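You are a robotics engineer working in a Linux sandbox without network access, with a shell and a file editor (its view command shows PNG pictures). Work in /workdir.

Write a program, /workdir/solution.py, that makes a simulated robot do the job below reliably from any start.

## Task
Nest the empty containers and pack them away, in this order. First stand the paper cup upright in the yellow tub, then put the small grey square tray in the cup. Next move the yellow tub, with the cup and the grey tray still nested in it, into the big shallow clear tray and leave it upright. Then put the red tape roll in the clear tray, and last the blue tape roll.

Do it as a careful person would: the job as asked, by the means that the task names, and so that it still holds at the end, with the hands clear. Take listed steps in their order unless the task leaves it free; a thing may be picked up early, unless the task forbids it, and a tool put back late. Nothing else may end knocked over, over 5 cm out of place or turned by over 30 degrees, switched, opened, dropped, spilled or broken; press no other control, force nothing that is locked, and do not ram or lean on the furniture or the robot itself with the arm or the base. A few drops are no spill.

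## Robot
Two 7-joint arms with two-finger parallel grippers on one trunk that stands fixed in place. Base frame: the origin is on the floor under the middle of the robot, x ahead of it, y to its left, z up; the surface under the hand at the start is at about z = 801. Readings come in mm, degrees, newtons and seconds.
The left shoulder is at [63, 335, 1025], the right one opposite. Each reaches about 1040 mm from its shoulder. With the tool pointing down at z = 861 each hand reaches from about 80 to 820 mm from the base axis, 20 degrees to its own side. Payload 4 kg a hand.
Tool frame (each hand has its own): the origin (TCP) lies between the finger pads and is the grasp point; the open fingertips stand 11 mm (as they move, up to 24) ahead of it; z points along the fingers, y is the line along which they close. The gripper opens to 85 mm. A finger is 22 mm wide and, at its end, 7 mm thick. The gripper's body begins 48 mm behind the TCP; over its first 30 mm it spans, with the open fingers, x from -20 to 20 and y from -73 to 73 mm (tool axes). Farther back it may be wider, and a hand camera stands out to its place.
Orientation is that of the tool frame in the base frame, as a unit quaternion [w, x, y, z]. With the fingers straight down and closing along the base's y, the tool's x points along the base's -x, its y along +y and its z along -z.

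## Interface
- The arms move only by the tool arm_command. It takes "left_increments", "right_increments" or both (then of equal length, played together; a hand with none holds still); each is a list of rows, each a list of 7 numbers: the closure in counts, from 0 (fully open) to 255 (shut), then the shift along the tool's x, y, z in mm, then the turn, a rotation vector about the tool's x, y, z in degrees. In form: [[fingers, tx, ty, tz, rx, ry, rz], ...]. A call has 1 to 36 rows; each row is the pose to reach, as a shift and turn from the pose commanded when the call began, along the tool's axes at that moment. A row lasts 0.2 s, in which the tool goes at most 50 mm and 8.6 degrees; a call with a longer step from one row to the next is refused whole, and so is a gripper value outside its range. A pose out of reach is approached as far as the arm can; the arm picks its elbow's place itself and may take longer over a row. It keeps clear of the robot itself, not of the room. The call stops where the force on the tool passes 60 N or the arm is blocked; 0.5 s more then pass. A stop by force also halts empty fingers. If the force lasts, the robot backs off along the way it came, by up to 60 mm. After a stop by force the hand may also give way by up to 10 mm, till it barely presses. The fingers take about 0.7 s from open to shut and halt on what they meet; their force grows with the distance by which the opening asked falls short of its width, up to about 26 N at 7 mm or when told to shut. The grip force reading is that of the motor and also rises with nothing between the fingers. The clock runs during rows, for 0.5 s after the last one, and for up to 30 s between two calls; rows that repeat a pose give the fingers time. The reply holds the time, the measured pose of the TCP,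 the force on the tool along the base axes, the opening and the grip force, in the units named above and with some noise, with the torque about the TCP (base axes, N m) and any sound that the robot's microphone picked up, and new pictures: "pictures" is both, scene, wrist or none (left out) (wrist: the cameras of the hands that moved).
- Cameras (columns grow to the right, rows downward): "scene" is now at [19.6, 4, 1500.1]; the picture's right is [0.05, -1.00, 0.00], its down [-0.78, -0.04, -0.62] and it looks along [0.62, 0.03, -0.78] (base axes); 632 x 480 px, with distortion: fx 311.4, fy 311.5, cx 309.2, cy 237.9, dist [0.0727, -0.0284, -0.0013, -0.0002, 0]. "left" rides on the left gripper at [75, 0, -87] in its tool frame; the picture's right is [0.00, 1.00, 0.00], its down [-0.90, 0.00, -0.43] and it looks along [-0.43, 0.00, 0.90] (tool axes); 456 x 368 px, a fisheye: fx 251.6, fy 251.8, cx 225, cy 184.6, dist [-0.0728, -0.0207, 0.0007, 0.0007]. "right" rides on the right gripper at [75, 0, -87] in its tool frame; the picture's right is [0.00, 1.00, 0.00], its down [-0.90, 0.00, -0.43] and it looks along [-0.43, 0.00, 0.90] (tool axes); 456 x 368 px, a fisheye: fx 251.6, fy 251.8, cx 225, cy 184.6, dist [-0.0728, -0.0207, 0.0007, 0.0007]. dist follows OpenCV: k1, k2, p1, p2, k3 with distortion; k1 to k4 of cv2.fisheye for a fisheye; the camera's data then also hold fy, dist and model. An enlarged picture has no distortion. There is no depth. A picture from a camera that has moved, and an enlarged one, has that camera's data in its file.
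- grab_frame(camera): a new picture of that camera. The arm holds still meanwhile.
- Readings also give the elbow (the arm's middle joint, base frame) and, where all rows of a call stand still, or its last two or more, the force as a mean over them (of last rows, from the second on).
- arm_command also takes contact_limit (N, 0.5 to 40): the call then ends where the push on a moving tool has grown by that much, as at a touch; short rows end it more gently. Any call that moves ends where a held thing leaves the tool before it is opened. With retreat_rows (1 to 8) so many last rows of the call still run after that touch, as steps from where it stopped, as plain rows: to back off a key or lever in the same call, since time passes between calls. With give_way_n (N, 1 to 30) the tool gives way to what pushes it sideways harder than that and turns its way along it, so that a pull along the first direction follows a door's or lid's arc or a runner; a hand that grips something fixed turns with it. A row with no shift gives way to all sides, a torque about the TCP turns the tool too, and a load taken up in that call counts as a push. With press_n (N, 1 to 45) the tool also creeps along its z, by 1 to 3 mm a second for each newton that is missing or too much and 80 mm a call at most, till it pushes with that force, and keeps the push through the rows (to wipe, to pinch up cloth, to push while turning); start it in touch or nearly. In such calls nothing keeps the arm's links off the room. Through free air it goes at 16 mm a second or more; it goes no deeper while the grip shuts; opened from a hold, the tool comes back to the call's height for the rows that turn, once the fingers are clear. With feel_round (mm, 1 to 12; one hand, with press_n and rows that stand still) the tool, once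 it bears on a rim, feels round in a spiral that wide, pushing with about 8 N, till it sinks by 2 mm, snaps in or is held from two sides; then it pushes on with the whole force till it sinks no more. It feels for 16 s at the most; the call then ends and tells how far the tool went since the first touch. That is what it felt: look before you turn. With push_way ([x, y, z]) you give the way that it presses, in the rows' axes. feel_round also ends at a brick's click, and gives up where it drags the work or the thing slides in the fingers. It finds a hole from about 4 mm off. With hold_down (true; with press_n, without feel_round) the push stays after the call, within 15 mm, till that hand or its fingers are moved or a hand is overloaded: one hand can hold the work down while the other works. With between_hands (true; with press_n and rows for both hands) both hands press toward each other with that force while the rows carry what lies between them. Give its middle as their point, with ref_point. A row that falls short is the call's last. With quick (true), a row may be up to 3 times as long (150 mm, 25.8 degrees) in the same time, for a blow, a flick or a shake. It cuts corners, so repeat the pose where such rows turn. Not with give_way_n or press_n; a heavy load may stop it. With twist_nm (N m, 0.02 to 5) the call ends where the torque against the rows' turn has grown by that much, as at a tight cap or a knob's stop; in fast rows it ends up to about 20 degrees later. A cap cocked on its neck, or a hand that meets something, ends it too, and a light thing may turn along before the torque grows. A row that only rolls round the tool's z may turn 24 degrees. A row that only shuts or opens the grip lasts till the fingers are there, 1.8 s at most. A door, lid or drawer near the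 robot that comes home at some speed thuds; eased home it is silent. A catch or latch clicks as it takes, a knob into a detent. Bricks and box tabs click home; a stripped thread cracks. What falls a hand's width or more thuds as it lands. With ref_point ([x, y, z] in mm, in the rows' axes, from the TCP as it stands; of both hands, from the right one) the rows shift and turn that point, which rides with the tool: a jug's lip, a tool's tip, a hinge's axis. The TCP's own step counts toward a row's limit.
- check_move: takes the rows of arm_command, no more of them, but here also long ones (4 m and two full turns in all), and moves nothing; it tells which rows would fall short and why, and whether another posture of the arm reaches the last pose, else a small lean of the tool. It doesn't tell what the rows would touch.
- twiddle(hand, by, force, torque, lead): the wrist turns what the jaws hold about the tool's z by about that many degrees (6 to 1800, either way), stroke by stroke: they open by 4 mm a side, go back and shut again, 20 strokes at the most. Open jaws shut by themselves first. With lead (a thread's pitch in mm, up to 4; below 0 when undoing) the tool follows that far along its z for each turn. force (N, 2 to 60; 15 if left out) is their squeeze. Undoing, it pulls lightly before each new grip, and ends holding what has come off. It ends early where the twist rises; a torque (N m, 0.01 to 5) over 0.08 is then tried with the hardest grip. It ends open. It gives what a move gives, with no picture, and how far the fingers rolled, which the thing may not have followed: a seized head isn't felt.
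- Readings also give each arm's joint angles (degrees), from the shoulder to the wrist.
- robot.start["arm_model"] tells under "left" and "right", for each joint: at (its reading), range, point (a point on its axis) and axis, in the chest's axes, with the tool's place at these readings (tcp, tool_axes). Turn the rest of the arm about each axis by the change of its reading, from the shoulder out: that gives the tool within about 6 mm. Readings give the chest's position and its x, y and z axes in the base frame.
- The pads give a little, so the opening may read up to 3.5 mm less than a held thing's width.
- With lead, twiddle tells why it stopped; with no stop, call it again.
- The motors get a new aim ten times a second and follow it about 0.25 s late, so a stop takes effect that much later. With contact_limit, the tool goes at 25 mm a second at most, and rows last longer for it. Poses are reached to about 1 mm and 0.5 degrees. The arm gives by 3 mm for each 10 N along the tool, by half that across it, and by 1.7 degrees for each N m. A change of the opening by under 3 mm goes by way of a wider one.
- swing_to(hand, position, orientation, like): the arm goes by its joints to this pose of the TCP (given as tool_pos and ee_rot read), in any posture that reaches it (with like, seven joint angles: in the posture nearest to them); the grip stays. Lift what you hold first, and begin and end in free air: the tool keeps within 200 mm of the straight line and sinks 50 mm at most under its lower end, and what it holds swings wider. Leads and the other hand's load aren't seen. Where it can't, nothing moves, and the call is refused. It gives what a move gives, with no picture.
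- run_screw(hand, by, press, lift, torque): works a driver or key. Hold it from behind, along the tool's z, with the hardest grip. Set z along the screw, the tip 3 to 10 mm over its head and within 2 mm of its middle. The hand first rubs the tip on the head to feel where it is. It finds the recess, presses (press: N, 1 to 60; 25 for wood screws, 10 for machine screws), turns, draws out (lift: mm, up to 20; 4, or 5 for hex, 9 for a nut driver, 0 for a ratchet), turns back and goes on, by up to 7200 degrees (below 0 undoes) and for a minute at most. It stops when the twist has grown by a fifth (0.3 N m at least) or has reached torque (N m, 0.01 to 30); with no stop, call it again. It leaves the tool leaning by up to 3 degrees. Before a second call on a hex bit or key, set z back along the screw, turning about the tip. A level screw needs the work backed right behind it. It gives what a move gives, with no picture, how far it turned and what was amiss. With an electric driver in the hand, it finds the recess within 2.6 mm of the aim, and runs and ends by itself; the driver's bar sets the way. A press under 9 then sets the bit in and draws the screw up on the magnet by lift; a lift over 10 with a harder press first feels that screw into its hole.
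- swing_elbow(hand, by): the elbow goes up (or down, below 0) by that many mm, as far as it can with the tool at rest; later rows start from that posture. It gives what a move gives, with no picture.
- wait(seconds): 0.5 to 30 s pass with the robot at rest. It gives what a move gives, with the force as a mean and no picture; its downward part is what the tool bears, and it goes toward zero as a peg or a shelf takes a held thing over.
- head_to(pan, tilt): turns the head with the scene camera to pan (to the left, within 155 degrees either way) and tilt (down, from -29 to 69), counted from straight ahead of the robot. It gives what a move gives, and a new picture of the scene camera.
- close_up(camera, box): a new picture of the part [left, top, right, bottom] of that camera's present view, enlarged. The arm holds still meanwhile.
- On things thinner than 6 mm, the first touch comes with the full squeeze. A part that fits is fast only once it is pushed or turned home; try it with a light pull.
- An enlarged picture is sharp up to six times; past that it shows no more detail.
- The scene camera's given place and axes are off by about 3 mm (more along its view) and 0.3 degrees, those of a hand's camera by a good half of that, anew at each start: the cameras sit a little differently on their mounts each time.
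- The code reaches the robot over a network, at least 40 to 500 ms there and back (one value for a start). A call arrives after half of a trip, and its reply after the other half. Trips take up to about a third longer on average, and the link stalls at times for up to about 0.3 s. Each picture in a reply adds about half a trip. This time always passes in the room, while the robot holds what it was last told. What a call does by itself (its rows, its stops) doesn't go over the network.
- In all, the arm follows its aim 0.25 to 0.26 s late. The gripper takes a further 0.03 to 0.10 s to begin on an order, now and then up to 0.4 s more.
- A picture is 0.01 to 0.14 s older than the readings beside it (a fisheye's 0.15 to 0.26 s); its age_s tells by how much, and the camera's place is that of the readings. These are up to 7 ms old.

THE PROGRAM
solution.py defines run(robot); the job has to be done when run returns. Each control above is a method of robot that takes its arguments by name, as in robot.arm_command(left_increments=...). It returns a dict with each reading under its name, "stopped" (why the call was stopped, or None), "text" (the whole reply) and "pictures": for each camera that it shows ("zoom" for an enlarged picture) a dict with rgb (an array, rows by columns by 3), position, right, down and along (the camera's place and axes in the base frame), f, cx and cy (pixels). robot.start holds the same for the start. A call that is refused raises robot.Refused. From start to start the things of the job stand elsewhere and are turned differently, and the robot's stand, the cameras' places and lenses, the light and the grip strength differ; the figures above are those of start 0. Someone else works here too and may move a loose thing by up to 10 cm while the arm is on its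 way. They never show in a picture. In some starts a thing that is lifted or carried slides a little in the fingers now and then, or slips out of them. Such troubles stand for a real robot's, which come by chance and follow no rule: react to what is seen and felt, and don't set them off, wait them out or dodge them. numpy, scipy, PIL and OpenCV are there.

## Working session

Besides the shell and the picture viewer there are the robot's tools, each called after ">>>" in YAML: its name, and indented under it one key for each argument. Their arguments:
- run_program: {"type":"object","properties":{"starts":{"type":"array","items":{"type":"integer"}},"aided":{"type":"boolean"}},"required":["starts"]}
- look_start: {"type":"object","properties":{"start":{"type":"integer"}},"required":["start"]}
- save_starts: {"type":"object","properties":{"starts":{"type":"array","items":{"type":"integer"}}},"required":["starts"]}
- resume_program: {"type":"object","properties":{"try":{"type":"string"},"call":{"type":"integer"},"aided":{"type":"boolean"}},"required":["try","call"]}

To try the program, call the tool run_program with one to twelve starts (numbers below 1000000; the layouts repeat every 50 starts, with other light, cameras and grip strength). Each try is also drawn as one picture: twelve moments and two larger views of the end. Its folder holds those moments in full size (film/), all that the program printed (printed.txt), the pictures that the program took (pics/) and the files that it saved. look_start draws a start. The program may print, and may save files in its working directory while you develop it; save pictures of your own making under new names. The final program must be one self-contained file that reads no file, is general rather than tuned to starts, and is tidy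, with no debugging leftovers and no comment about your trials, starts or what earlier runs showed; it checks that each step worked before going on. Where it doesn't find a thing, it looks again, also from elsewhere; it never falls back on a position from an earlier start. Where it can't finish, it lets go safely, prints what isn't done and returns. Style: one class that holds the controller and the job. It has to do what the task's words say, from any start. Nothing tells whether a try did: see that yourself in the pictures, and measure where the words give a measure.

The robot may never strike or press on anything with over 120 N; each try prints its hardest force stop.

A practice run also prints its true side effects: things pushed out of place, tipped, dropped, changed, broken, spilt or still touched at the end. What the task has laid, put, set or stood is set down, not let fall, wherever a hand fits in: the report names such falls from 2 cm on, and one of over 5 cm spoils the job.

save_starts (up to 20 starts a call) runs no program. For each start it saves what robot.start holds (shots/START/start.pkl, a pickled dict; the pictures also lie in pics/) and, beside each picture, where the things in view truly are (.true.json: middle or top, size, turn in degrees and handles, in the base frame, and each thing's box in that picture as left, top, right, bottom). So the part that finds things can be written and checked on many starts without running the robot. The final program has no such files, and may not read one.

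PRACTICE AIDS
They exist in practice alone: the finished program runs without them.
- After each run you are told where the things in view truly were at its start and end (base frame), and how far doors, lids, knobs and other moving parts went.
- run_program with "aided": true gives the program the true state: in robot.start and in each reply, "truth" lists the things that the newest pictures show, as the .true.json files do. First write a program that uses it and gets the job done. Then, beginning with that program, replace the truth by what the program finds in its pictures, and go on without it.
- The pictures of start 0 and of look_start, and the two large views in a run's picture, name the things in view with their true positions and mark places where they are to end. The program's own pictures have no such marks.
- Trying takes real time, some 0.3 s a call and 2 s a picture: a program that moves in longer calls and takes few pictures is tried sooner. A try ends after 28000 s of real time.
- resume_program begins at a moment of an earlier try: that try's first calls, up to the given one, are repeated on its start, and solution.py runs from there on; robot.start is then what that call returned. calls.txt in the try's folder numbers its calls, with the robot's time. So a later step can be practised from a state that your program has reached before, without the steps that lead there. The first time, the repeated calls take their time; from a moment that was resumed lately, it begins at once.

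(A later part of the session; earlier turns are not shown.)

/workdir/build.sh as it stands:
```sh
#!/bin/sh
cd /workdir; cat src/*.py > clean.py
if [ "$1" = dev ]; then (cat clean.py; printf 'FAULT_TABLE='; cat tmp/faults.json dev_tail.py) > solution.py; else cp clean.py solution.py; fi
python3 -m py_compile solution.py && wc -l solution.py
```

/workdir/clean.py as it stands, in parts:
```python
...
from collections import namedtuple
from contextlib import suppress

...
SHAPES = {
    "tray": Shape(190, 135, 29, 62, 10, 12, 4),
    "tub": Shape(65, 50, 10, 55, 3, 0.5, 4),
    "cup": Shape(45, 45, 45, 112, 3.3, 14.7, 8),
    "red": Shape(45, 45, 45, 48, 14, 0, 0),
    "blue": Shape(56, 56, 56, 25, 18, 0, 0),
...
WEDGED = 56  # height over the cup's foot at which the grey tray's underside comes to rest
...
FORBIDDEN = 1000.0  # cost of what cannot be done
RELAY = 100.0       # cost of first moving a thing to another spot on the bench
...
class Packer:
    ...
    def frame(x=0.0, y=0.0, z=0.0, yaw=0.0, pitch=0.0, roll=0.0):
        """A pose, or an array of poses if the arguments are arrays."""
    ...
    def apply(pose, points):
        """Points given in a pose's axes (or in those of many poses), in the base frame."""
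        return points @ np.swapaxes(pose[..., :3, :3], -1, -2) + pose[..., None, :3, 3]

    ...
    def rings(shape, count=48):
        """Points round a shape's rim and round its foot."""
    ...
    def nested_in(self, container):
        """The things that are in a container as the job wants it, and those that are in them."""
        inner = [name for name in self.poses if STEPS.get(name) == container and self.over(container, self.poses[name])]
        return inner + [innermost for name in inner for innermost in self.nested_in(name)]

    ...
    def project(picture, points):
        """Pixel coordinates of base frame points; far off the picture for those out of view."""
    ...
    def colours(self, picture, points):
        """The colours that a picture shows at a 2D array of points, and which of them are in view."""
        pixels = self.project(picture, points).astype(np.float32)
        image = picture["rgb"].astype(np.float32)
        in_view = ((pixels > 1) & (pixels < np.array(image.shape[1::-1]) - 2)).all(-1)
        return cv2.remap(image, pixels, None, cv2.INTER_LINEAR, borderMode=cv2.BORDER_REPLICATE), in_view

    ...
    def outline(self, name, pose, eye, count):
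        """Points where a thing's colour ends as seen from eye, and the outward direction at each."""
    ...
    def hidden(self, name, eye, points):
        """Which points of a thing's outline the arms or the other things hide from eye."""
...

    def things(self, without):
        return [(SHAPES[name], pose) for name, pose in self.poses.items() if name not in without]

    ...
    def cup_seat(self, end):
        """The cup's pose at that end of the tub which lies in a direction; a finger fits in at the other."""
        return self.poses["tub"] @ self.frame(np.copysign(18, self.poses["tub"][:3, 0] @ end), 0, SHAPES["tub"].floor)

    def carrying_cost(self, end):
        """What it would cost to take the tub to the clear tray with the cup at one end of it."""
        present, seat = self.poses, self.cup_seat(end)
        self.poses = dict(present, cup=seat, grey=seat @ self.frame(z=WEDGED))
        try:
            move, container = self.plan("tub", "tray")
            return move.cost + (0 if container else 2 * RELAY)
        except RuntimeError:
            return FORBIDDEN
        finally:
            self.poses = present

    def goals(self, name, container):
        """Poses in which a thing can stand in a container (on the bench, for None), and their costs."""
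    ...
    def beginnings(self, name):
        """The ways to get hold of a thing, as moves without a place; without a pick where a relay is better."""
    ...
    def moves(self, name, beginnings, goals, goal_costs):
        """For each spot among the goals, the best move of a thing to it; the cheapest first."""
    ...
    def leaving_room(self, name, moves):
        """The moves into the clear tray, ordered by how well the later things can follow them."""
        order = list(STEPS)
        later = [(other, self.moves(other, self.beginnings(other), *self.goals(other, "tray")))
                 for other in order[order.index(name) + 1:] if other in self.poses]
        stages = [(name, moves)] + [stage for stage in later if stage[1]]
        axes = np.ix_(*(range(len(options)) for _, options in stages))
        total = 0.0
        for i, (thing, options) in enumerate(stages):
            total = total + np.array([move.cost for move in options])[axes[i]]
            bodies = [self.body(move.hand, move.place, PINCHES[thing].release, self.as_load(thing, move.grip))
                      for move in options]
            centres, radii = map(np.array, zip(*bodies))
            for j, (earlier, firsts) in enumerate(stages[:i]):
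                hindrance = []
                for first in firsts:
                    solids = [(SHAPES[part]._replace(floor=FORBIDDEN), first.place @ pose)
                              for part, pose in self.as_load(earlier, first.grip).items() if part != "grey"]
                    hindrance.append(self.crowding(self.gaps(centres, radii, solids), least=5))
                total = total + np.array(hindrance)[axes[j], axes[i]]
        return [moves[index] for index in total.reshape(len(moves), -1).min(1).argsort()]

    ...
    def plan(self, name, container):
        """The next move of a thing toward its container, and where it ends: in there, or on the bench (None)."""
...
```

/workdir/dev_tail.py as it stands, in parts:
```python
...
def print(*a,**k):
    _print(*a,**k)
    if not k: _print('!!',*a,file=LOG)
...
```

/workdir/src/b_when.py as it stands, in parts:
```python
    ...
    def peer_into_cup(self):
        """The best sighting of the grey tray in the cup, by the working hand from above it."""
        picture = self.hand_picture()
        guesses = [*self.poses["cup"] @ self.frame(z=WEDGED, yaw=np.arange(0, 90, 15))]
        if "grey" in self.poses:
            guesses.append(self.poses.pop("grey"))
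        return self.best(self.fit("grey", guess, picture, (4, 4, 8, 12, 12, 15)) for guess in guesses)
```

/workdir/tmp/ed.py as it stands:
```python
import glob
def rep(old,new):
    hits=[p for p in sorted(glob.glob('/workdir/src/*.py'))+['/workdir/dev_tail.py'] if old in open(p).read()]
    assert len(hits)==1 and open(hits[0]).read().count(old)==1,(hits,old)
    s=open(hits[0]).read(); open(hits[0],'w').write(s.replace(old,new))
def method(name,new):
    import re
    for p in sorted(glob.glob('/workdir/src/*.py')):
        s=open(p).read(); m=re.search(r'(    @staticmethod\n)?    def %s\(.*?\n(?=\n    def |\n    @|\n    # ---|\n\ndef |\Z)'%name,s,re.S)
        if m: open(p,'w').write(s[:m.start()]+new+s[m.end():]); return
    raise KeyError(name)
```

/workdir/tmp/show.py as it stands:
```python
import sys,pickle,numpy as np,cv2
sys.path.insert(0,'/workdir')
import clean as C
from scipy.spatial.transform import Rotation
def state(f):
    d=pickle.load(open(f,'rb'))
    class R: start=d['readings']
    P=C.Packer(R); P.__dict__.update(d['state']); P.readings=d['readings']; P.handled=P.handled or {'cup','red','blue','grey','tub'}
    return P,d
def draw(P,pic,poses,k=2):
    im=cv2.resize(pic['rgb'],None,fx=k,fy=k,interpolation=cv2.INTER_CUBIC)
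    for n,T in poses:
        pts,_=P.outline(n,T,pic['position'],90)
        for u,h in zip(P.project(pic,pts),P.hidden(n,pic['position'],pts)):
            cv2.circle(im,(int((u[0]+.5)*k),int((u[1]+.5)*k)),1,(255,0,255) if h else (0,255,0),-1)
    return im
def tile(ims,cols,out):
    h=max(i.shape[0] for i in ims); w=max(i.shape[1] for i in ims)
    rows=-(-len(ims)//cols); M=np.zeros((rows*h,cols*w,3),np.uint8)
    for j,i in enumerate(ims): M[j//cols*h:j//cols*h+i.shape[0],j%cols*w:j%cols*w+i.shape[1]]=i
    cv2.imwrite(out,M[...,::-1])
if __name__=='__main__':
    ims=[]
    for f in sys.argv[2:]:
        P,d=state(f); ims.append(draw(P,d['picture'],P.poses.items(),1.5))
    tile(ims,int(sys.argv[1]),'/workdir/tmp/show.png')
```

View /workdir/runs/014_start166/film.png

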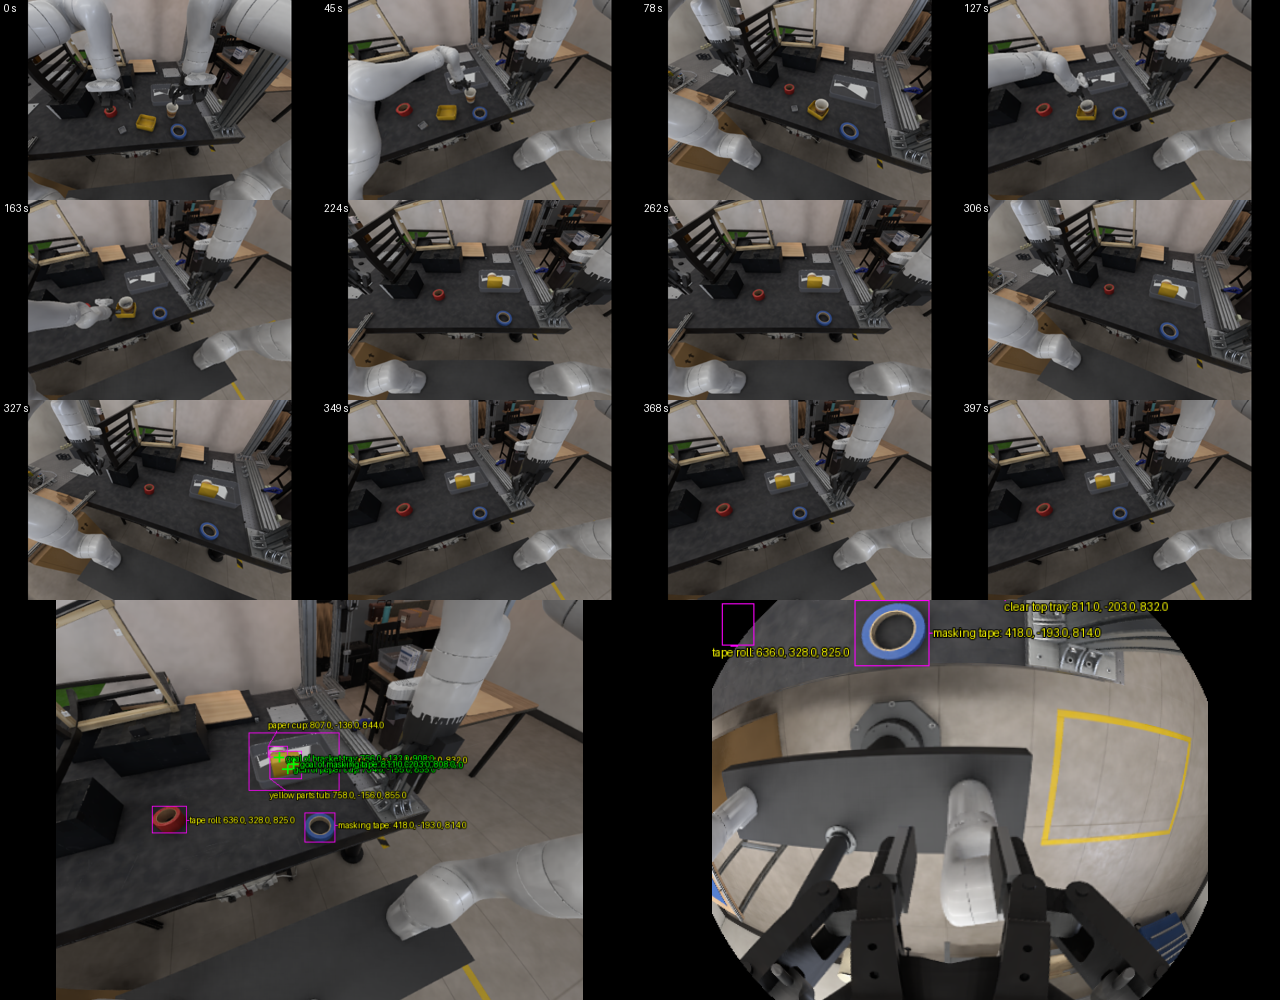

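```bash
cd /workdir/tmp && python3 - <<'E'
from ed import *
rep('from contextlib import suppress','from contextlib import contextmanager, suppress')
method('carrying_cost','''    def carrying_cost(self, end):
        """What it would cost to take the tub to the clear tray with the cup at one end of it."""
        seat = self.cup_seat(end)
        with self.supposing(cup=seat, grey=seat @ self.frame(z=WEDGED)), suppress(RuntimeError):
            move, container = self.plan("tub", "tray")
            return move.cost + (0 if container else 2 * RELAY)
        return FORBIDDEN
''')
rep('''    def things(self, without):''','''    @contextmanager
    def supposing(self, **changes):
        """Plan as if some things had other poses, or were out of the way (None)."""
        present = self.poses
        self.poses = {name: pose for name, pose in {**present, **changes}.items() if pose is not None}
        try:
            yield
        finally:
            self.poses = present

    def things(self, without):''')
rep('''        later = [(other, self.moves(other, self.beginnings(other), *self.goals(other, "tray")))
                 for other in order[order.index(name) + 1:] if other in self.poses]
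''','''        with self.supposing(**dict.fromkeys([name, *self.nested_in(name)])):
            later = [(other, self.moves(other, self.beginnings(other), *self.goals(other, "tray")))
                     for other in order[order.index(name) + 1:] if other in self.poses]
''')
E
cd ..; cat > tmp/faults.json <<'E'
{"159":[["tub",170]],"166":[["tub",130]],"150":[["cup",90]],"151":[["cup",80]],"152":[["cup",70],["red",150]],"156":[["cup",85],["blue",110]]}
E
./build.sh dev
```

```text
1143 solution.py
```

>>> run_program:
  starts: [159,166,150,151,152,156]
  aided: true

```text
start 159: the program ran to its end; ended at 1605 s after 1150 calls; force stops 0; side effects: none; picture: runs/015_start159/film.png
truly, at the start (base frame, mm): paper cup middle [566.0, -204.0, 858.0], turned -129.0 degrees; count tub top [484.0, 14.0, 805.0], turned -180.0 degrees; bracket tray middle [546.0, 157.0, 809.0], turned -150.0 degrees; yellow parts tub middle [484.0, 14.0, 829.0], turned -180.0 degrees; tub tray top [925.0, -246.0, 805.0], turned -92.0 degrees; tape roll middle [830.0, 135.0, 825.0], turned 54.0 degrees; clear top tray middle [925.0, -246.0, 832.0], turned -92.0 degrees; masking tape middle [476.0, -374.0, 814.0], turned -111.0 degrees
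truly, at the end (base frame, mm): paper cup middle [538.0, -9.0, 862.0], turned -137.0 degrees; count tub top [517.0, 2.0, 805.0], turned 150.0 degrees; bracket tray middle [538.0, -8.0, 867.0], turned -112.0 degrees; yellow parts tub middle [517.0, 2.0, 829.0], turned 150.0 degrees; tub tray top [925.0, -246.0, 805.0], turned -92.0 degrees; tape roll middle [830.0, 135.0, 825.0], turned 54.0 degrees; clear top tray middle [925.0, -246.0, 832.0], turned -92.0 degrees; masking tape middle [476.0, -374.0, 814.0], turned -111.0 degrees
Looking again: the grey tray is not seen in the cup.
Looking again: the yellow tub slipped out of the fingers.
Not done: the grey tray has not been stood in the paper cup.
Not done: the yellow tub has not been stood in the clear tray.
Not done: the red tape roll has not been stood in the clear tray.
Not done: the blue tape roll has not been stood in the clear tray.
cup>tub:r17 grey>cup:l12 tub>None:l15 DROP tub>None:l15 tub>None:l15 tub>None:l15 tub>None:l15 tub>None:l15 tub>None:l15 tub>None:l15 tub>None:l15 tub>None:l15 tub>None:l15 tub>None:l15 tub>None:l15 tub>None:l15 tub>None:l15 tub>None:l15 tub>None:l15 tub>None:l15 tub>None:l15 tub>None:l15 tub>None:l15 tub>None:l15 tub>None:l15 tub>None:l15 tub>None:l15 tub>None:l15 tub>None:l15 tub>None:l15 tub>None:l15 tub>None:l15 tub>None:l15 tub>None:l15 tub>None:l15 tub>None:l15 | corner [ 345.6 -474. ] room 125 j5 15.8

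start 166: the program ran to its end; ended at 346 s after 285 calls; force stops 0; side effects: none; picture: runs/015_start166/film.png
truly, at the start (base frame, mm): paper cup middle [571.0, -169.0, 858.0], turned 19.0 degrees; count tub top [498.0, 36.0, 805.0], turned 71.0 degrees; bracket tray middle [464.0, 212.0, 809.0], turned 119.0 degrees; yellow parts tub middle [498.0, 36.0, 829.0], turned 71.0 degrees; tub tray top [811.0, -203.0, 805.0], turned -91.0 degrees; tape roll middle [636.0, 328.0, 825.0], turned -166.0 degrees; clear top tray middle [811.0, -203.0, 832.0], turned -91.0 degrees; masking tape middle [418.0, -193.0, 814.0], turned 70.0 degrees
truly, at the end (base frame, mm): paper cup middle [748.0, 205.0, 862.0], turned -33.0 degrees; count tub top [761.0, 201.0, 805.0], turned 29.0 degrees; yellow parts tub middle [761.0, 201.0, 829.0], turned 29.0 degrees; tub tray top [811.0, -203.0, 805.0], turned -91.0 degrees; tape roll middle [636.0, 328.0, 825.0], turned -166.0 degrees; clear top tray middle [811.0, -203.0, 832.0], turned -91.0 degrees; masking tape middle [418.0, -193.0, 814.0], turned 70.0 degrees
Looking again: the grey tray is not where it was.
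Looking again: the yellow tub slipped out of the fingers.
Looking again: no clear way to move the yellow tub.
Looking again: no clear way to move the yellow tub.
Looking again: no clear way to move the yellow tub.
Looking again: no clear way to move the yellow tub.
Looking again: no clear way to move the yellow tub.
Looking again: no clear way to move the yellow tub.
Looking again: no clear way to move the yellow tub.
Looking again: no clear way to move the yellow tub.
Looking again: no clear way to move the yellow tub.
Looking again: no clear way to move the yellow tub.
Not done: the grey tray has not been stood in the paper cup.
Not done: the yellow tub has not been stood in the clear tray.
Not done: the red tape roll has not been stood in the clear tray.
Not done: the blue tape roll has not been stood in the clear tray.
cup>tub:r17 grey>cup:l12 grey>cup:l12 tub>tray:r15 DROP tub>None:r48 | corner [ 341.2 -426. ] room 123 j5 11.2

start 150: the program ran to its end; ended at 263 s after 185 calls; force stops 0; side effects: cup tipped; paper cup was let fall 3 cm into its place; picture: runs/015_start150/film.png
truly, at the start (base frame, mm): paper cup middle [391.0, -54.0, 858.0], turned 94.0 degrees; count tub top [460.0, 106.0, 805.0], turned -61.0 degrees; bracket tray middle [532.0, 377.0, 809.0], turned 44.0 degrees; yellow parts tub middle [460.0, 106.0, 829.0], turned -61.0 degrees; tub tray top [946.0, -34.0, 805.0], turned 113.0 degrees; tape roll middle [820.0, 390.0, 825.0], turned 71.0 degrees; clear top tray middle [946.0, -34.0, 832.0], turned 113.0 degrees; masking tape middle [472.0, -302.0, 814.0], turned 129.0 degrees
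truly, at the end (base frame, mm): paper cup middle [480.0, 89.0, 876.0], turned 106.0 degrees; count tub top [460.0, 106.0, 805.0], turned -61.0 degrees; bracket tray middle [532.0, 377.0, 809.0], turned 44.0 degrees; yellow parts tub middle [460.0, 106.0, 829.0], turned -61.0 degrees; tub tray top [946.0, -34.0, 805.0], turned 113.0 degrees; tape roll middle [820.0, 390.0, 825.0], turned 71.0 degrees; clear top tray middle [946.0, -34.0, 832.0], turned 113.0 degrees; masking tape middle [472.0, -302.0, 814.0], turned 129.0 degrees
Looking again: the paper cup slipped out of the fingers.
Looking again: the paper cup is not where it was.
Looking again: the paper cup is not where it was.
Looking again: the paper cup is not where it was.
Looking again: the paper cup is not where it was.
Looking again: the paper cup is not where it was.
Looking again: the paper cup is not where it was.
Looking again: the paper cup is not where it was.
Looking again: the paper cup is not where it was.
Looking again: the paper cup is not where it was.
Looking again: the paper cup is not where it was.
Looking again: the paper cup is not where it was.
Not done: the paper cup has not been stood in the yellow tub.
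Not done: the grey tray has not been stood in the paper cup.
Not done: the yellow tub has not been stood in the clear tray.
Not done: the red tape roll has not been stood in the clear tray.
Not done: the blue tape roll has not been stood in the clear tray.
cup>tub:r17 DROP cup>None:r14 cup>None:r25 cup>None:r25 cup>None:r25 cup>None:r25 cup>None:r25 cup>None:r25 cup>None:r25 cup>None:r25 cup>None:r25 cup>None:r25 | corner [ 341.3 -372. ] room 130 j5 11.7

start 151: the program ran to its end; ended at 499 s after 267 calls; force stops 0; side effects: none; picture: runs/015_start151/film.png
truly, at the start (base frame, mm): paper cup middle [538.0, -162.0, 858.0], turned 27.0 degrees; count tub top [588.0, 69.0, 805.0], turned 14.0 degrees; bracket tray middle [462.0, 63.0, 809.0], turned -41.0 degrees; yellow parts tub middle [588.0, 69.0, 829.0], turned 14.0 degrees; tub tray top [986.0, -238.0, 805.0], turned 108.0 degrees; tape roll middle [684.0, 381.0, 825.0], turned -18.0 degrees; clear top tray middle [986.0, -238.0, 832.0], turned 108.0 degrees; masking tape middle [550.0, -355.0, 814.0], turned -22.0 degrees
truly, at the end (base frame, mm): paper cup middle [1005.0, -332.0, 866.0], turned -45.0 degrees; count tub top [983.0, -329.0, 809.0], turned 3.0 degrees; bracket tray middle [1005.0, -331.0, 870.0], turned 7.0 degrees; yellow parts tub middle [983.0, -329.0, 833.0], turned 3.0 degrees; tub tray top [986.0, -238.0, 805.0], turned 108.0 degrees; tape roll middle [990.0, -112.0, 829.0], turned -65.0 degrees; clear top tray middle [986.0, -238.0, 832.0], turned 108.0 degrees; masking tape middle [917.0, -198.0, 818.0], turned -3.0 degrees
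Looking again: the paper cup is not where it was.
Looking again: the paper cup slipped out of the fingers.
cup>tub:r17 cup>tub:r17 DROP cup>None:l37 cup>tub:l31 grey>cup:l12 tub>tray:r36 red>tray:r54 blue>tray:r30 | corner [ 369.5 -412. ] room 63 j5 58.4

start 152: the program ran to its end; ended at 623 s after 302 calls; force stops 0; side effects: none; picture: runs/015_start152/film.png
truly, at the start (base frame, mm): paper cup middle [454.0, -79.0, 858.0], turned 180.0 degrees; count tub top [380.0, 69.0, 805.0], turned 157.0 degrees; bracket tray middle [292.0, 227.0, 809.0], turned 98.0 degrees; yellow parts tub middle [380.0, 69.0, 829.0], turned 157.0 degrees; tub tray top [804.0, -113.0, 805.0], turned 160.0 degrees; tape roll middle [484.0, 379.0, 825.0], turned -123.0 degrees; clear top tray middle [804.0, -113.0, 832.0], turned 160.0 degrees; masking tape middle [301.0, -281.0, 814.0], turned -104.0 degrees; long spacer block middle [442.0, -436.0, 825.0], turned -90.0 degrees
truly, at the end (base frame, mm): paper cup middle [883.0, -137.0, 866.0], turned 63.0 degrees; count tub top [873.0, -120.0, 809.0], turned 113.0 degrees; bracket tray middle [883.0, -137.0, 873.0], turned 49.0 degrees; yellow parts tub middle [873.0, -120.0, 833.0], turned 113.0 degrees; tub tray top [801.0, -111.0, 805.0], turned 160.0 degrees; tape roll middle [739.0, -146.0, 829.0], turned 50.0 degrees; clear top tray middle [801.0, -111.0, 832.0], turned 160.0 degrees; masking tape middle [717.0, -25.0, 818.0], turned -48.0 degrees; taped riser block middle [552.0, 662.0, 881.0], turned -90.0 degrees; long spacer block middle [442.0, -436.0, 825.0], turned -90.0 degrees
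Looking again: the paper cup slipped out of the fingers.
Looking again: the red tape roll slipped out of the fingers.
Looking again: the blue tape roll slipped out of the fingers.
cup>tub:l17 DROP cup>None:l37 cup>tub:l17 grey>cup:r12 tub>tray:r29 red>tray:r30 DROP red>tray:r15 blue>tray:l30 blue>tray:l30 | corner [ 187.1 -366. ] room 57 j5 24.8

start 156: the program ran to its end; ended at 347 s after 209 calls; force stops 0; side effects: paper cup was let fall 2 cm into its place; picture: runs/015_start156/film.png
truly, at the start (base frame, mm): paper cup middle [517.0, -145.0, 858.0], turned 68.0 degrees; count tub top [541.0, 7.0, 805.0], turned -117.0 degrees; bracket tray middle [509.0, 258.0, 809.0], turned -2.0 degrees; yellow parts tub middle [541.0, 7.0, 829.0], turned -117.0 degrees; tub tray top [978.0, -164.0, 805.0], turned 45.0 degrees; tape roll middle [741.0, 423.0, 825.0], turned 123.0 degrees; clear top tray middle [978.0, -164.0, 832.0], turned 45.0 degrees; masking tape middle [602.0, -336.0, 814.0], turned -146.0 degrees
truly, at the end (base frame, mm): paper cup middle [545.0, -46.0, 913.0], turned 81.0 degrees; count tub top [541.0, 7.0, 805.0], turned -117.0 degrees; bracket tray middle [509.0, 258.0, 809.0], turned -2.0 degrees; yellow parts tub middle [541.0, 7.0, 829.0], turned -117.0 degrees; tub tray top [978.0, -164.0, 805.0], turned 45.0 degrees; tape roll middle [741.0, 423.0, 825.0], turned 123.0 degrees; clear top tray middle [978.0, -164.0, 832.0], turned 45.0 degrees; masking tape middle [602.0, -336.0, 814.0], turned -146.0 degrees
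Looking again: the paper cup slipped out of the fingers.
Looking again: the paper cup is not where it was.
Looking again: the paper cup is not where it was.
Looking again: the paper cup is not where it was.
Looking again: the paper cup is not where it was.
Looking again: the paper cup is not where it was.
Looking again: the paper cup is not where it was.
Looking again: the paper cup is not where it was.
Looking again: the paper cup is not where it was.
Looking again: the paper cup is not where it was.
Looking again: the paper cup is not where it was.
Looking again: the paper cup is not where it was.
Not done: the paper cup has not been stood in the yellow tub.
Not done: the grey tray has not been stood in the paper cup.
Not done: the yellow tub has not been stood in the clear tray.
Not done: the red tape roll has not been stood in the clear tray.
Not done: the blue tape roll has not been stood in the clear tray.
cup>tub:r17 DROP cup>None:r14 cup>None:r14 cup>None:r14 cup>None:r14 cup>None:r14 cup>None:r14 cup>None:r14 cup>None:r14 cup>None:r14 cup>None:r14 cup>None:r14 | corner [ 376. -420.] room 181 j5 31.0
```

```bash
cd /workdir && grep -E "PEER|grey|!!|PLAN" runs/015_start159/log.txt | head -24 | sed -E 's/ +/ /g' | cut -c1-170; ls runs/015_start159/st0*.pkl | tr '\n' ' '; cat tmp/t12.py
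```

```text
 see#9 head grey q0.81 ok [552.5 154.7 809. ] ERR [ 6.5 -2.3 0. ] yaw 1.5 tilt 0/0
PLAN#9 cup->tub right cost 27 lean 17 pick [ 562.6 -248.2 915. ] place [515. -31.1 919. ] 11.7s
PLAN#26 cup->tub right cost 14 lean 19 pick [513.1 -34. 998.5] place [505.1 -28.4 921.5] 0.1s
 see#40 head grey q0.81 ok [549.1 156.7 809. ] ERR [ 3.1 -0.3 0. ] yaw 1.0 tilt 0/0
PLAN#40 grey->cup left cost 136 lean 12 pick [528.6 149. 832.8] place [510.3 -0.8 905.5] 0.1s
 see#44 left grey q0.97 ok [546.2 157.1 809. ] ERR [0.2 0.1 0. ] yaw 0.0 tilt 0/0
 see#48 left grey q0.88 ok [545.6 157.8 809. ] ERR [-0.4 0.8 0. ] yaw 1.9 tilt 0/0
 load#55 grey q0.89 before [546.4 157.8 841.3] ERR [ 0.4 0.8 -0.7] yaw -0.0 tilt 0/0 after [546.4 157.8 841.3] ERR [ 0.4 0.8 -0.7] yaw -0.0 tilt 0/0
 load#59 grey q0.80 before [511.2 11.5 955.6] ERR [-0.8 0.5 -1.4] yaw 0.3 tilt 15/14 after [511.2 11.5 955.6] ERR [-0.8 0.5 -1.4] yaw 0.3 tilt 15/14
PLAN#59 grey->cup left cost 57 lean 12 pick [509.7 -3.6 983.8] place [505.8 0.5 905.2] 0.0s
 PEER
 see#66 left grey q0.80 NO [510.3 15.2 860. ] ERR [ 1.3 0.2 -9. ] yaw 3.3 tilt 2/12
!! Looking again: the grey tray is not seen in the cup.
 see#78 head grey q0.64 ok [1014.1 -118. 827. ] ERR [ 505.1 -133. -42. ] yaw -6.1 tilt 33/12
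PLAN#78 tub->None left cost 52 lean 15 pick [442. 62.1 861. ] place [500.9 64.5 861. ] 0.2s
PLAN#98 tub->None left cost 7 lean 12 pick [501.3 63.4 907.7] place [503.8 61.3 881.8] 0.1s
 see#112 head grey q0.65 ok [1011.4 -117.8 827.2] ERR [ 475.4 -111.8 -40.8] yaw 27.1 tilt 33/10
PLAN#112 tub->None left cost 51 lean 15 pick [501.5 64.3 861. ] place [500.9 64.5 861. ] 0.3s
PLAN#130 tub->None left cost 3 lean 15 pick [501.2 64.9 893.5] place [500.9 64.5 858.7] 0.1s
 see#144 head grey q0.65 ok [1011.2 -117.4 827. ] ERR [ 476.2 -109.4 -40. ] yaw 28.0 tilt 33/10
PLAN#144 tub->None left cost 51 lean 15 pick [500.4 62.9 861. ] place [500.9 64.5 861. ] 0.5s
PLAN#162 tub->None left cost 4 lean 15 pick [500.2 63.7 894.2] place [501.5 64.1 859.2] 0.1s
 see#176 head grey q0.65 ok [1010.8 -117.3 827. ] ERR [ 474.8 -109.3 -40. ] yaw 28.0 tilt 33/9
PLAN#176 tub->None left cost 51 lean 15 pick [501. 63.5 861. ] place [500.9 64.5 861. ] 0.3s
runs/015_start159/st003.pkl runs/015_start159/st012.pkl runs/015_start159/st016.pkl runs/015_start159/st023.pkl runs/015_start159/st026.pkl runs/015_start159/st034.pkl runs/015_start159/st044.pkl runs/015_start159/st048.pkl runs/015_start159/st055.pkl runs/015_start159/st059.pkl runs/015_start159/st066.pkl runs/015_start159/st069.pkl runs/015_start159/st082.pkl runs/015_start159/st086.pkl runs/015_start159/st095.pkl runs/015_start159/st098.pkl from show import *
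import glob
np.set_printoptions(precision=2,suppress=True,linewidth=200)
R={0:[],1:[]}
for f in sorted(glob.glob('/workdir/runs/0[01]*/st*.pkl')):
    P,d=state(f); pic=d['picture']; t=d['truth'].get('grey'); c=d['truth'].get('cup')
    if pic.get('model')!='fisheye' or not t or 'grey' in P.load and 'tub' not in P.load or 'cup' not in P.poses: continue
    v=pic['position']-c['centre']; ang=np.degrees(np.arctan2(np.linalg.norm(v[:2]),v[2]))
    if ang>33 or np.linalg.norm(P.poses['cup'][:2,3]-c['centre'][:2])>6: continue
    inside=np.linalg.norm(np.subtract(t['centre'],c['centre']))<20
    P.hand_picture=lambda:pic; P.poses.pop('grey',None); out=[]
    P.accept=lambda n,s: out.append(s.score); P.peer_into_cup(); R[inside].append((round(out[0],2),round(ang)))
for k in R: print(k,len(R[k]),sorted(R[k])[-12:] if k==0 else sorted(R[k])[:16])
```

```bash
cd /workdir/tmp && cat > t21.py <<'E'
from show import *
import glob,re
def peers():
  for f in sorted(glob.glob('/workdir/runs/0[01]*/st*.pkl')):
    if '015_start159' in f and int(f[-7:-4])>100: continue
    try: P,d=state(f)
    except Exception: continue
    pic=d['picture']; t=d['truth'].get('grey'); c=d['truth'].get('cup')
    if pic.get('model')!='fisheye' or not t or 'grey' in P.load and 'tub' not in P.load or 'cup' not in P.poses or c['tilt']>10: continue
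    v=pic['position']-c['centre']; ang=np.degrees(np.arctan2(np.linalg.norm(v[:2]),v[2]))
    if ang>33 or np.linalg.norm(P.poses['cup'][:2,3]-c['centre'][:2])>6: continue
    yield f,P,d,np.linalg.norm(np.subtract(t['centre'],c['centre']))<20,ang
if __name__=='__main__':
    ims={0:[],1:[]}
    for f,P,d,inside,ang in peers():
        pic=d['picture']; P.hand_picture=lambda:pic; P.poses.pop('grey',None); s=P.peer_into_cup()
        u=P.project(pic,P.apply(P.poses['cup'],P.rings(C.SHAPES['cup'])[:48])); m=(u.min(0)+u.max(0))/2; h=np.ptp(u,axis=0).max()*.55
        k=64/h; im=cv2.warpAffine(pic['rgb'],np.array([[k,0,64-k*m[0]],[0,k,64-k*m[1]]]),(128,128))
        pts,_=P.outline('grey',s.pose,pic['position'],24)
        for p in P.project(pic,pts): cv2.circle(im,(int(64+k*(p[0]-m[0])),int(64+k*(p[1]-m[1]))),0,(255,0,0),-1)
        cv2.putText(im,f'{s.score:.2f} {ang:.0f}',(0,10),0,.4,(0,255,0)); ims[int(inside)].append((s.score,im))
    A=[i for s,i in sorted(ims[1],key=lambda x:x[0])]; B=[i for s,i in sorted(ims[0],key=lambda x:-x[0])]; print(len(A),len(B))
    tile(A[:20]+A[20::3][:10]+B[:10]+B[10::8][:10],10,'show.png')
E
python3 t21.py
```

```text
148 198
```

View /workdir/tmp/show.png

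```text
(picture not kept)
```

```bash
cd /workdir/tmp && cat > t22.py <<'E'
from t21 import *
np.set_printoptions(precision=3,suppress=True,linewidth=200)
R={0:[],1:[]}
for f,P,d,inside,ang in peers():
    pic=d['picture']; P.poses.pop('grey',None); eye=pic['position']; cup=P.poses['cup']
    def col(pts):
        pts=P.apply(cup,pts); rgb,iv=P.colours(pic,pts[None]); ok=iv[0]&~P.hidden('grey',eye,pts)
        return (np.median(rgb[0][ok],0),ok.mean()) if ok.sum()>4 else (None,0)
    a=np.arange(0,360,10)
    c,v=col((P.frame(yaw=a)@P.frame(20,0,C.WEDGED+16))[:,:3,3]); w,v2=col((P.frame(yaw=a)@P.frame(39,0,108))[:,:3,3])
    if c is None or w is None: continue
    q=c/w; R[int(inside)].append((q.mean(),q[2]/q[0],q[2]/q[1],ang,v))
im=np.full((500,900,3),255,np.uint8)
for k in R:
    r=np.array(R[k]); print(k,len(r)); print(np.percentile(r,[0,2,10,50,90,98,100],axis=0))
    for x in r: cv2.circle(im,(int(x[0]*600),int(500-(x[1]-.8)*900)),3 if x[3]<22 else 1,(0,0,255) if k else (255,0,0),-1)
cv2.imwrite('show.png',im)
E
python3 t22.py
```

```text
0 195
[[ 0.377  0.757  0.851 12.812  0.222]
 [ 0.426  0.815  0.883 16.039  0.556]
 [ 0.463  0.888  0.935 17.053  0.75 ]
 [ 0.531  0.939  0.963 23.661  0.806]
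 [ 0.625  0.969  0.981 25.576  0.878]
 [ 0.652  0.98   0.989 32.353  1.   ]
 [ 0.742  0.995  0.999 32.786  1.   ]]
1 148
[[ 0.323  0.856  0.947 10.608  0.583]
 [ 0.346  0.981  1.016 11.995  0.778]
 [ 0.382  1.014  1.036 12.938  0.944]
 [ 0.437  1.069  1.058 21.733  1.   ]
 [ 0.497  1.098  1.077 30.748  1.   ]
 [ 0.531  1.109  1.087 32.215  1.   ]
 [ 0.681  1.114  1.095 32.907  1.   ]]
```

View /workdir/tmp/show.png

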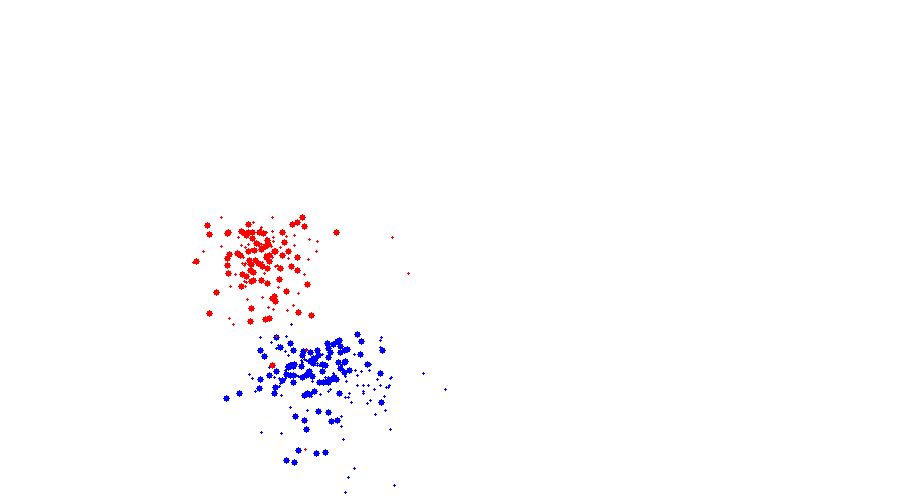

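```bash
cd /workdir/tmp && sed -i 's/^    q=c\/w; R/    q=c\/w\n    if (q[2]\/q[1]<1.02 and inside) or (q[2]\/q[1]>.99 and not inside): print(f[14:],inside,q[2]\/q[1],ang,list(P.load),d["truth"]["grey"]["centre"],d["truth"]["grey"]["tilt"])\n    R/; s/P.frame(20,0,C.WEDGED+16)/P.frame(16,0,C.WEDGED+12)/' t22.py && python3 t22.py; cd ..; for s in 150 156; do grep -E "see#.* (cup|tub)|!!|PLAN" runs/015_start$s/log.txt | sed -n '9,20p' | sed -E 's/ +/ /g' | cut -c1-130; done; grep -A70 INJECT runs/015_start166/log.txt | grep -E "see#.* (cup|tub|grey)|!!|PLAN|load" | sed -E 's/ +/ /g' | cut -c1-170
```

```text
009_start53/st042.pkl False 0.9976657 15.735571567488876 [] [516.0, 347.0, 809.0] 0
009_start53/st046.pkl False 1.0000792 20.04706896086724 [] [516.0, 347.0, 809.0] 0
009_start57/st086.pkl True 1.0184742 11.463140734782913 [] [601.0, -106.0, 867.0] 12
009_start57/st098.pkl True 1.0110412 21.387508145558154 [] [601.0, -106.0, 867.0] 12
009_start57/st149.pkl True 0.93029135 29.614538347959815 ['red'] [948.0, -15.0, 870.0] 12
014_start164/st013.pkl False 0.99276507 17.88215837018303 [] [433.0, 354.0, 809.0] 0
014_start167/st023.pkl False 1.0063906 22.805879346312338 [] [475.0, 137.0, 809.0] 0
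014_start167/st027.pkl False 0.9920618 27.638608624923 [] [475.0, 137.0, 809.0] 0
0 195
[[ 0.363  0.726  0.808 12.812  0.194]
 [ 0.397  0.818  0.872 16.039  0.636]
 [ 0.423  0.886  0.93  17.053  0.722]
 [ 0.501  0.934  0.959 23.661  0.861]
 [ 0.581  0.963  0.978 25.576  1.   ]
 [ 0.62   0.989  0.992 32.353  1.   ]
 [ 0.686  1.     1.006 32.786  1.   ]]
1 148
[[ 0.282  0.841  0.93  10.608  0.694]
 [ 0.302  0.987  1.02  11.995  0.887]
 [ 0.34   1.027  1.041 12.938  1.   ]
 [ 0.399  1.074  1.063 21.733  1.   ]
 [ 0.459  1.105  1.081 30.748  1.   ]
 [ 0.487  1.121  1.09  32.215  1.   ]
 [ 0.686  1.139  1.101 32.907  1.   ]]
PLAN#39 cup->None right cost 27 lean 14 pick [489.5 18.9 918.3] place [ 543.2 -128.5 914.7] 5.4s
 see#43 right tub q0.64 NO [459.6 107.1 828.5] ERR [-0.4 1.1 -0.5] yaw 0.3 tilt 0/0
 see#43 right cup q0.61 ok [491.4 135.6 860. ] ERR [ 11.4 46.6 -16. ] yaw 0.0 tilt 51/51
!! Looking again: the paper cup is not where it was.
 see#48 head tub q0.83 ok [463.2 107.2 828.5] ERR [ 3.2 1.2 -0.5] yaw -0.1 tilt 0/0
 see#52 head cup q0.58 ok [ 431.6 -266.7 864.3] ERR [ -48.4 -355.7 -11.7] yaw 0.0 tilt 31/51
PLAN#55 cup->None right cost 32 lean 25 pick [ 423.5 -225.8 923.6] place [ 443.7 -110.7 915.4] 5.6s
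 see#58 right cup q0.44 NO [ 493.1 -304.4 863.5] ERR [ 13.1 -393.4 -12.5] yaw 0.0 tilt 34/51
!! Looking again: the paper cup is not where it was.
 see#62 head tub q0.67 ok [463.2 107.1 828.5] ERR [ 3.2 1.1 -0.5] yaw -0.1 tilt 0/0
 see#66 head cup q0.66 ok [ 432.1 -266.5 864.5] ERR [ -47.9 -355.5 -11.5] yaw 0.0 tilt 32/51
PLAN#69 cup->None right cost 32 lean 25 pick [ 422.2 -225.1 923.2] place [ 443.7 -110.7 915.4] 5.2s
PLAN#39 cup->None right cost 27 lean 14 pick [627. -91.1 908.5] place [ 527.9 -228.5 914.7] 3.9s
 see#43 right tub q0.65 NO [541.8 6.6 828.5] ERR [ 0.8 -0.4 -0.5] yaw 1.1 tilt 0/0
 see#43 right cup q0.39 NO [555.2 -2.5 869. ] ERR [ 10.2 43.5 -44. ] yaw 0.0 tilt 28/0
!! Looking again: the paper cup is not where it was.
 see#48 head tub q0.77 ok [543.2 7.9 828.5] ERR [ 2.2 0.9 -0.5] yaw 0.4 tilt 0/0
 see#52 head cup q0.68 ok [647.4 -42.4 859.7] ERR [102.4 3.6 -53.3] yaw 0.0 tilt 51/0
PLAN#55 cup->None right cost 27 lean 14 pick [627.1 -90.6 909. ] place [ 527.9 -228.5 914.7] 4.2s
 see#59 right tub q0.64 NO [541.3 6.7 828.5] ERR [ 0.3 -0.3 -0.5] yaw 0.8 tilt 0/0
 see#59 right cup q0.38 NO [554.8 -2.7 869.1] ERR [ 9.8 43.3 -43.9] yaw 0.0 tilt 29/0
!! Looking again: the paper cup is not where it was.
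 see#64 head tub q0.77 ok [543.2 7.9 828.5] ERR [ 2.2 0.9 -0.5] yaw 0.4 tilt 0/0
 see#68 head cup q0.66 ok [647.9 -42.5 859.6] ERR [102.9 3.5 -53.4] yaw 0.0 tilt 51/0
!! Looking again: the yellow tub slipped out of the fingers.
 see#117 head tub q0.79 ok [ 752.2 -193.4 861.2] ERR [ 0.2 -0.4 -0.8] yaw -1.4 tilt 31/31
 see#121 head cup q0.53 NO [ 391. -169.6 863.3] ERR [-401. 8.4 -19.7] yaw 0.0 tilt 38/55
 see#128 head cup q0.55 NO [ 390.9 -167.9 863.1] ERR [-401.1 10.1 -19.9] yaw 0.0 tilt 40/55
 see#133 head cup q0.52 NO [ 390.3 -171.6 863.5] ERR [-401.7 6.4 -19.5] yaw 0.0 tilt 38/55
 see#153 right cup q0.64 ok [ 796.4 -178.1 864.5] ERR [ 4.4 -0.1 -18.5] yaw 0.0 tilt 50/55
PLAN#153 tub->None right cost 104 lean 48 pick [ 744.5 -245.6 909.1] place [749. 136.9 859.2] 0.1s
 see#156 right tub q0.90 ok [ 752.9 -192.2 862.7] ERR [0.9 0.8 0.7] yaw 0.9 tilt 30/31
 see#156 right grey q0.43 NO [ 801.5 -240.3 813. ] ERR [ 5.5 -63.3 -72. ] yaw -38.7 tilt 0/67
 see#156 right cup q0.79 ok [ 796.5 -175. 864.4] ERR [ 4.5 3. -18.6] yaw 0.0 tilt 50/55
 see#160 right tub q0.88 ok [ 752.4 -192.2 862.8] ERR [0.4 0.8 0.8] yaw 0.4 tilt 33/31
 see#160 right grey q0.45 NO [ 730.8 -294.8 829.4] ERR [ -65.2 -117.8 -55.6] yaw 23.2 tilt 56/67
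 see#160 right cup q0.77 ok [ 798.6 -173.1 864.1] ERR [ 6.6 4.9 -18.9] yaw 0.0 tilt 50/55
 load#167 tub q0.69 before [ 753. -192.7 1046.5] ERR [-0. 0.3 0.5] yaw 0.7 tilt 33/31 after [ 752.6 -192.9 1045.7] ERR [-0.4 0.1 -0.3] yaw 1.0 tilt 32/31
 see#167 right grey q0.56 NO [ 741.4 -100.1 829.1] ERR [-54.6 76.9 -55.9] yaw 11.7 tilt 86/67
 see#167 right cup q0.23 NO [683.3 -88. 860.7] ERR [-107.7 82. -206.3] yaw 0.0 tilt 50/56
 load#171 tub q0.45 before [760.6 199.7 860.5] ERR [ 0.6 -0.3 -0.5] yaw 0.5 tilt 1/3 after [760.6 199.7 860.5] ERR [ 0.6 -0.3 -0.5] yaw 0.5 tilt 1/3
PLAN#171 tub->None right cost 6 lean 47 pick [748.1 136.1 892.7] place [748.5 136.7 861.2] 0.1s
 see#185 head tub q0.74 ok [762.3 201.7 828.5] ERR [ 1.3 0.7 -0.5] yaw -0.1 tilt 0/0
 see#189 head cup q0.75 ok [745.8 204.4 861. ] ERR [-2.2 -0.6 -1. ] yaw 0.0 tilt 0/0
 see#195 head grey q0.67 ok [830.6 -65.8 831.4] ERR [ 82.6 -270.8 -34.6] yaw -32.4 tilt 55/12
!! Looking again: no clear way to move the yellow tub.
 see#198 head tub q0.97 ok [762.2 201.8 828.5] ERR [ 1.2 0.8 -0.5] yaw -0.1 tilt 0/0
 see#199 head cup q0.96 ok [745.8 204.5 861. ] ERR [-2.2 -0.5 -1. ] yaw 0.0 tilt 0/0
 see#205 head grey q0.66 ok [836.1 -69.7 828.4] ERR [ 88.1 -274.7 -37.6] yaw -41.9 tilt 30/12
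```

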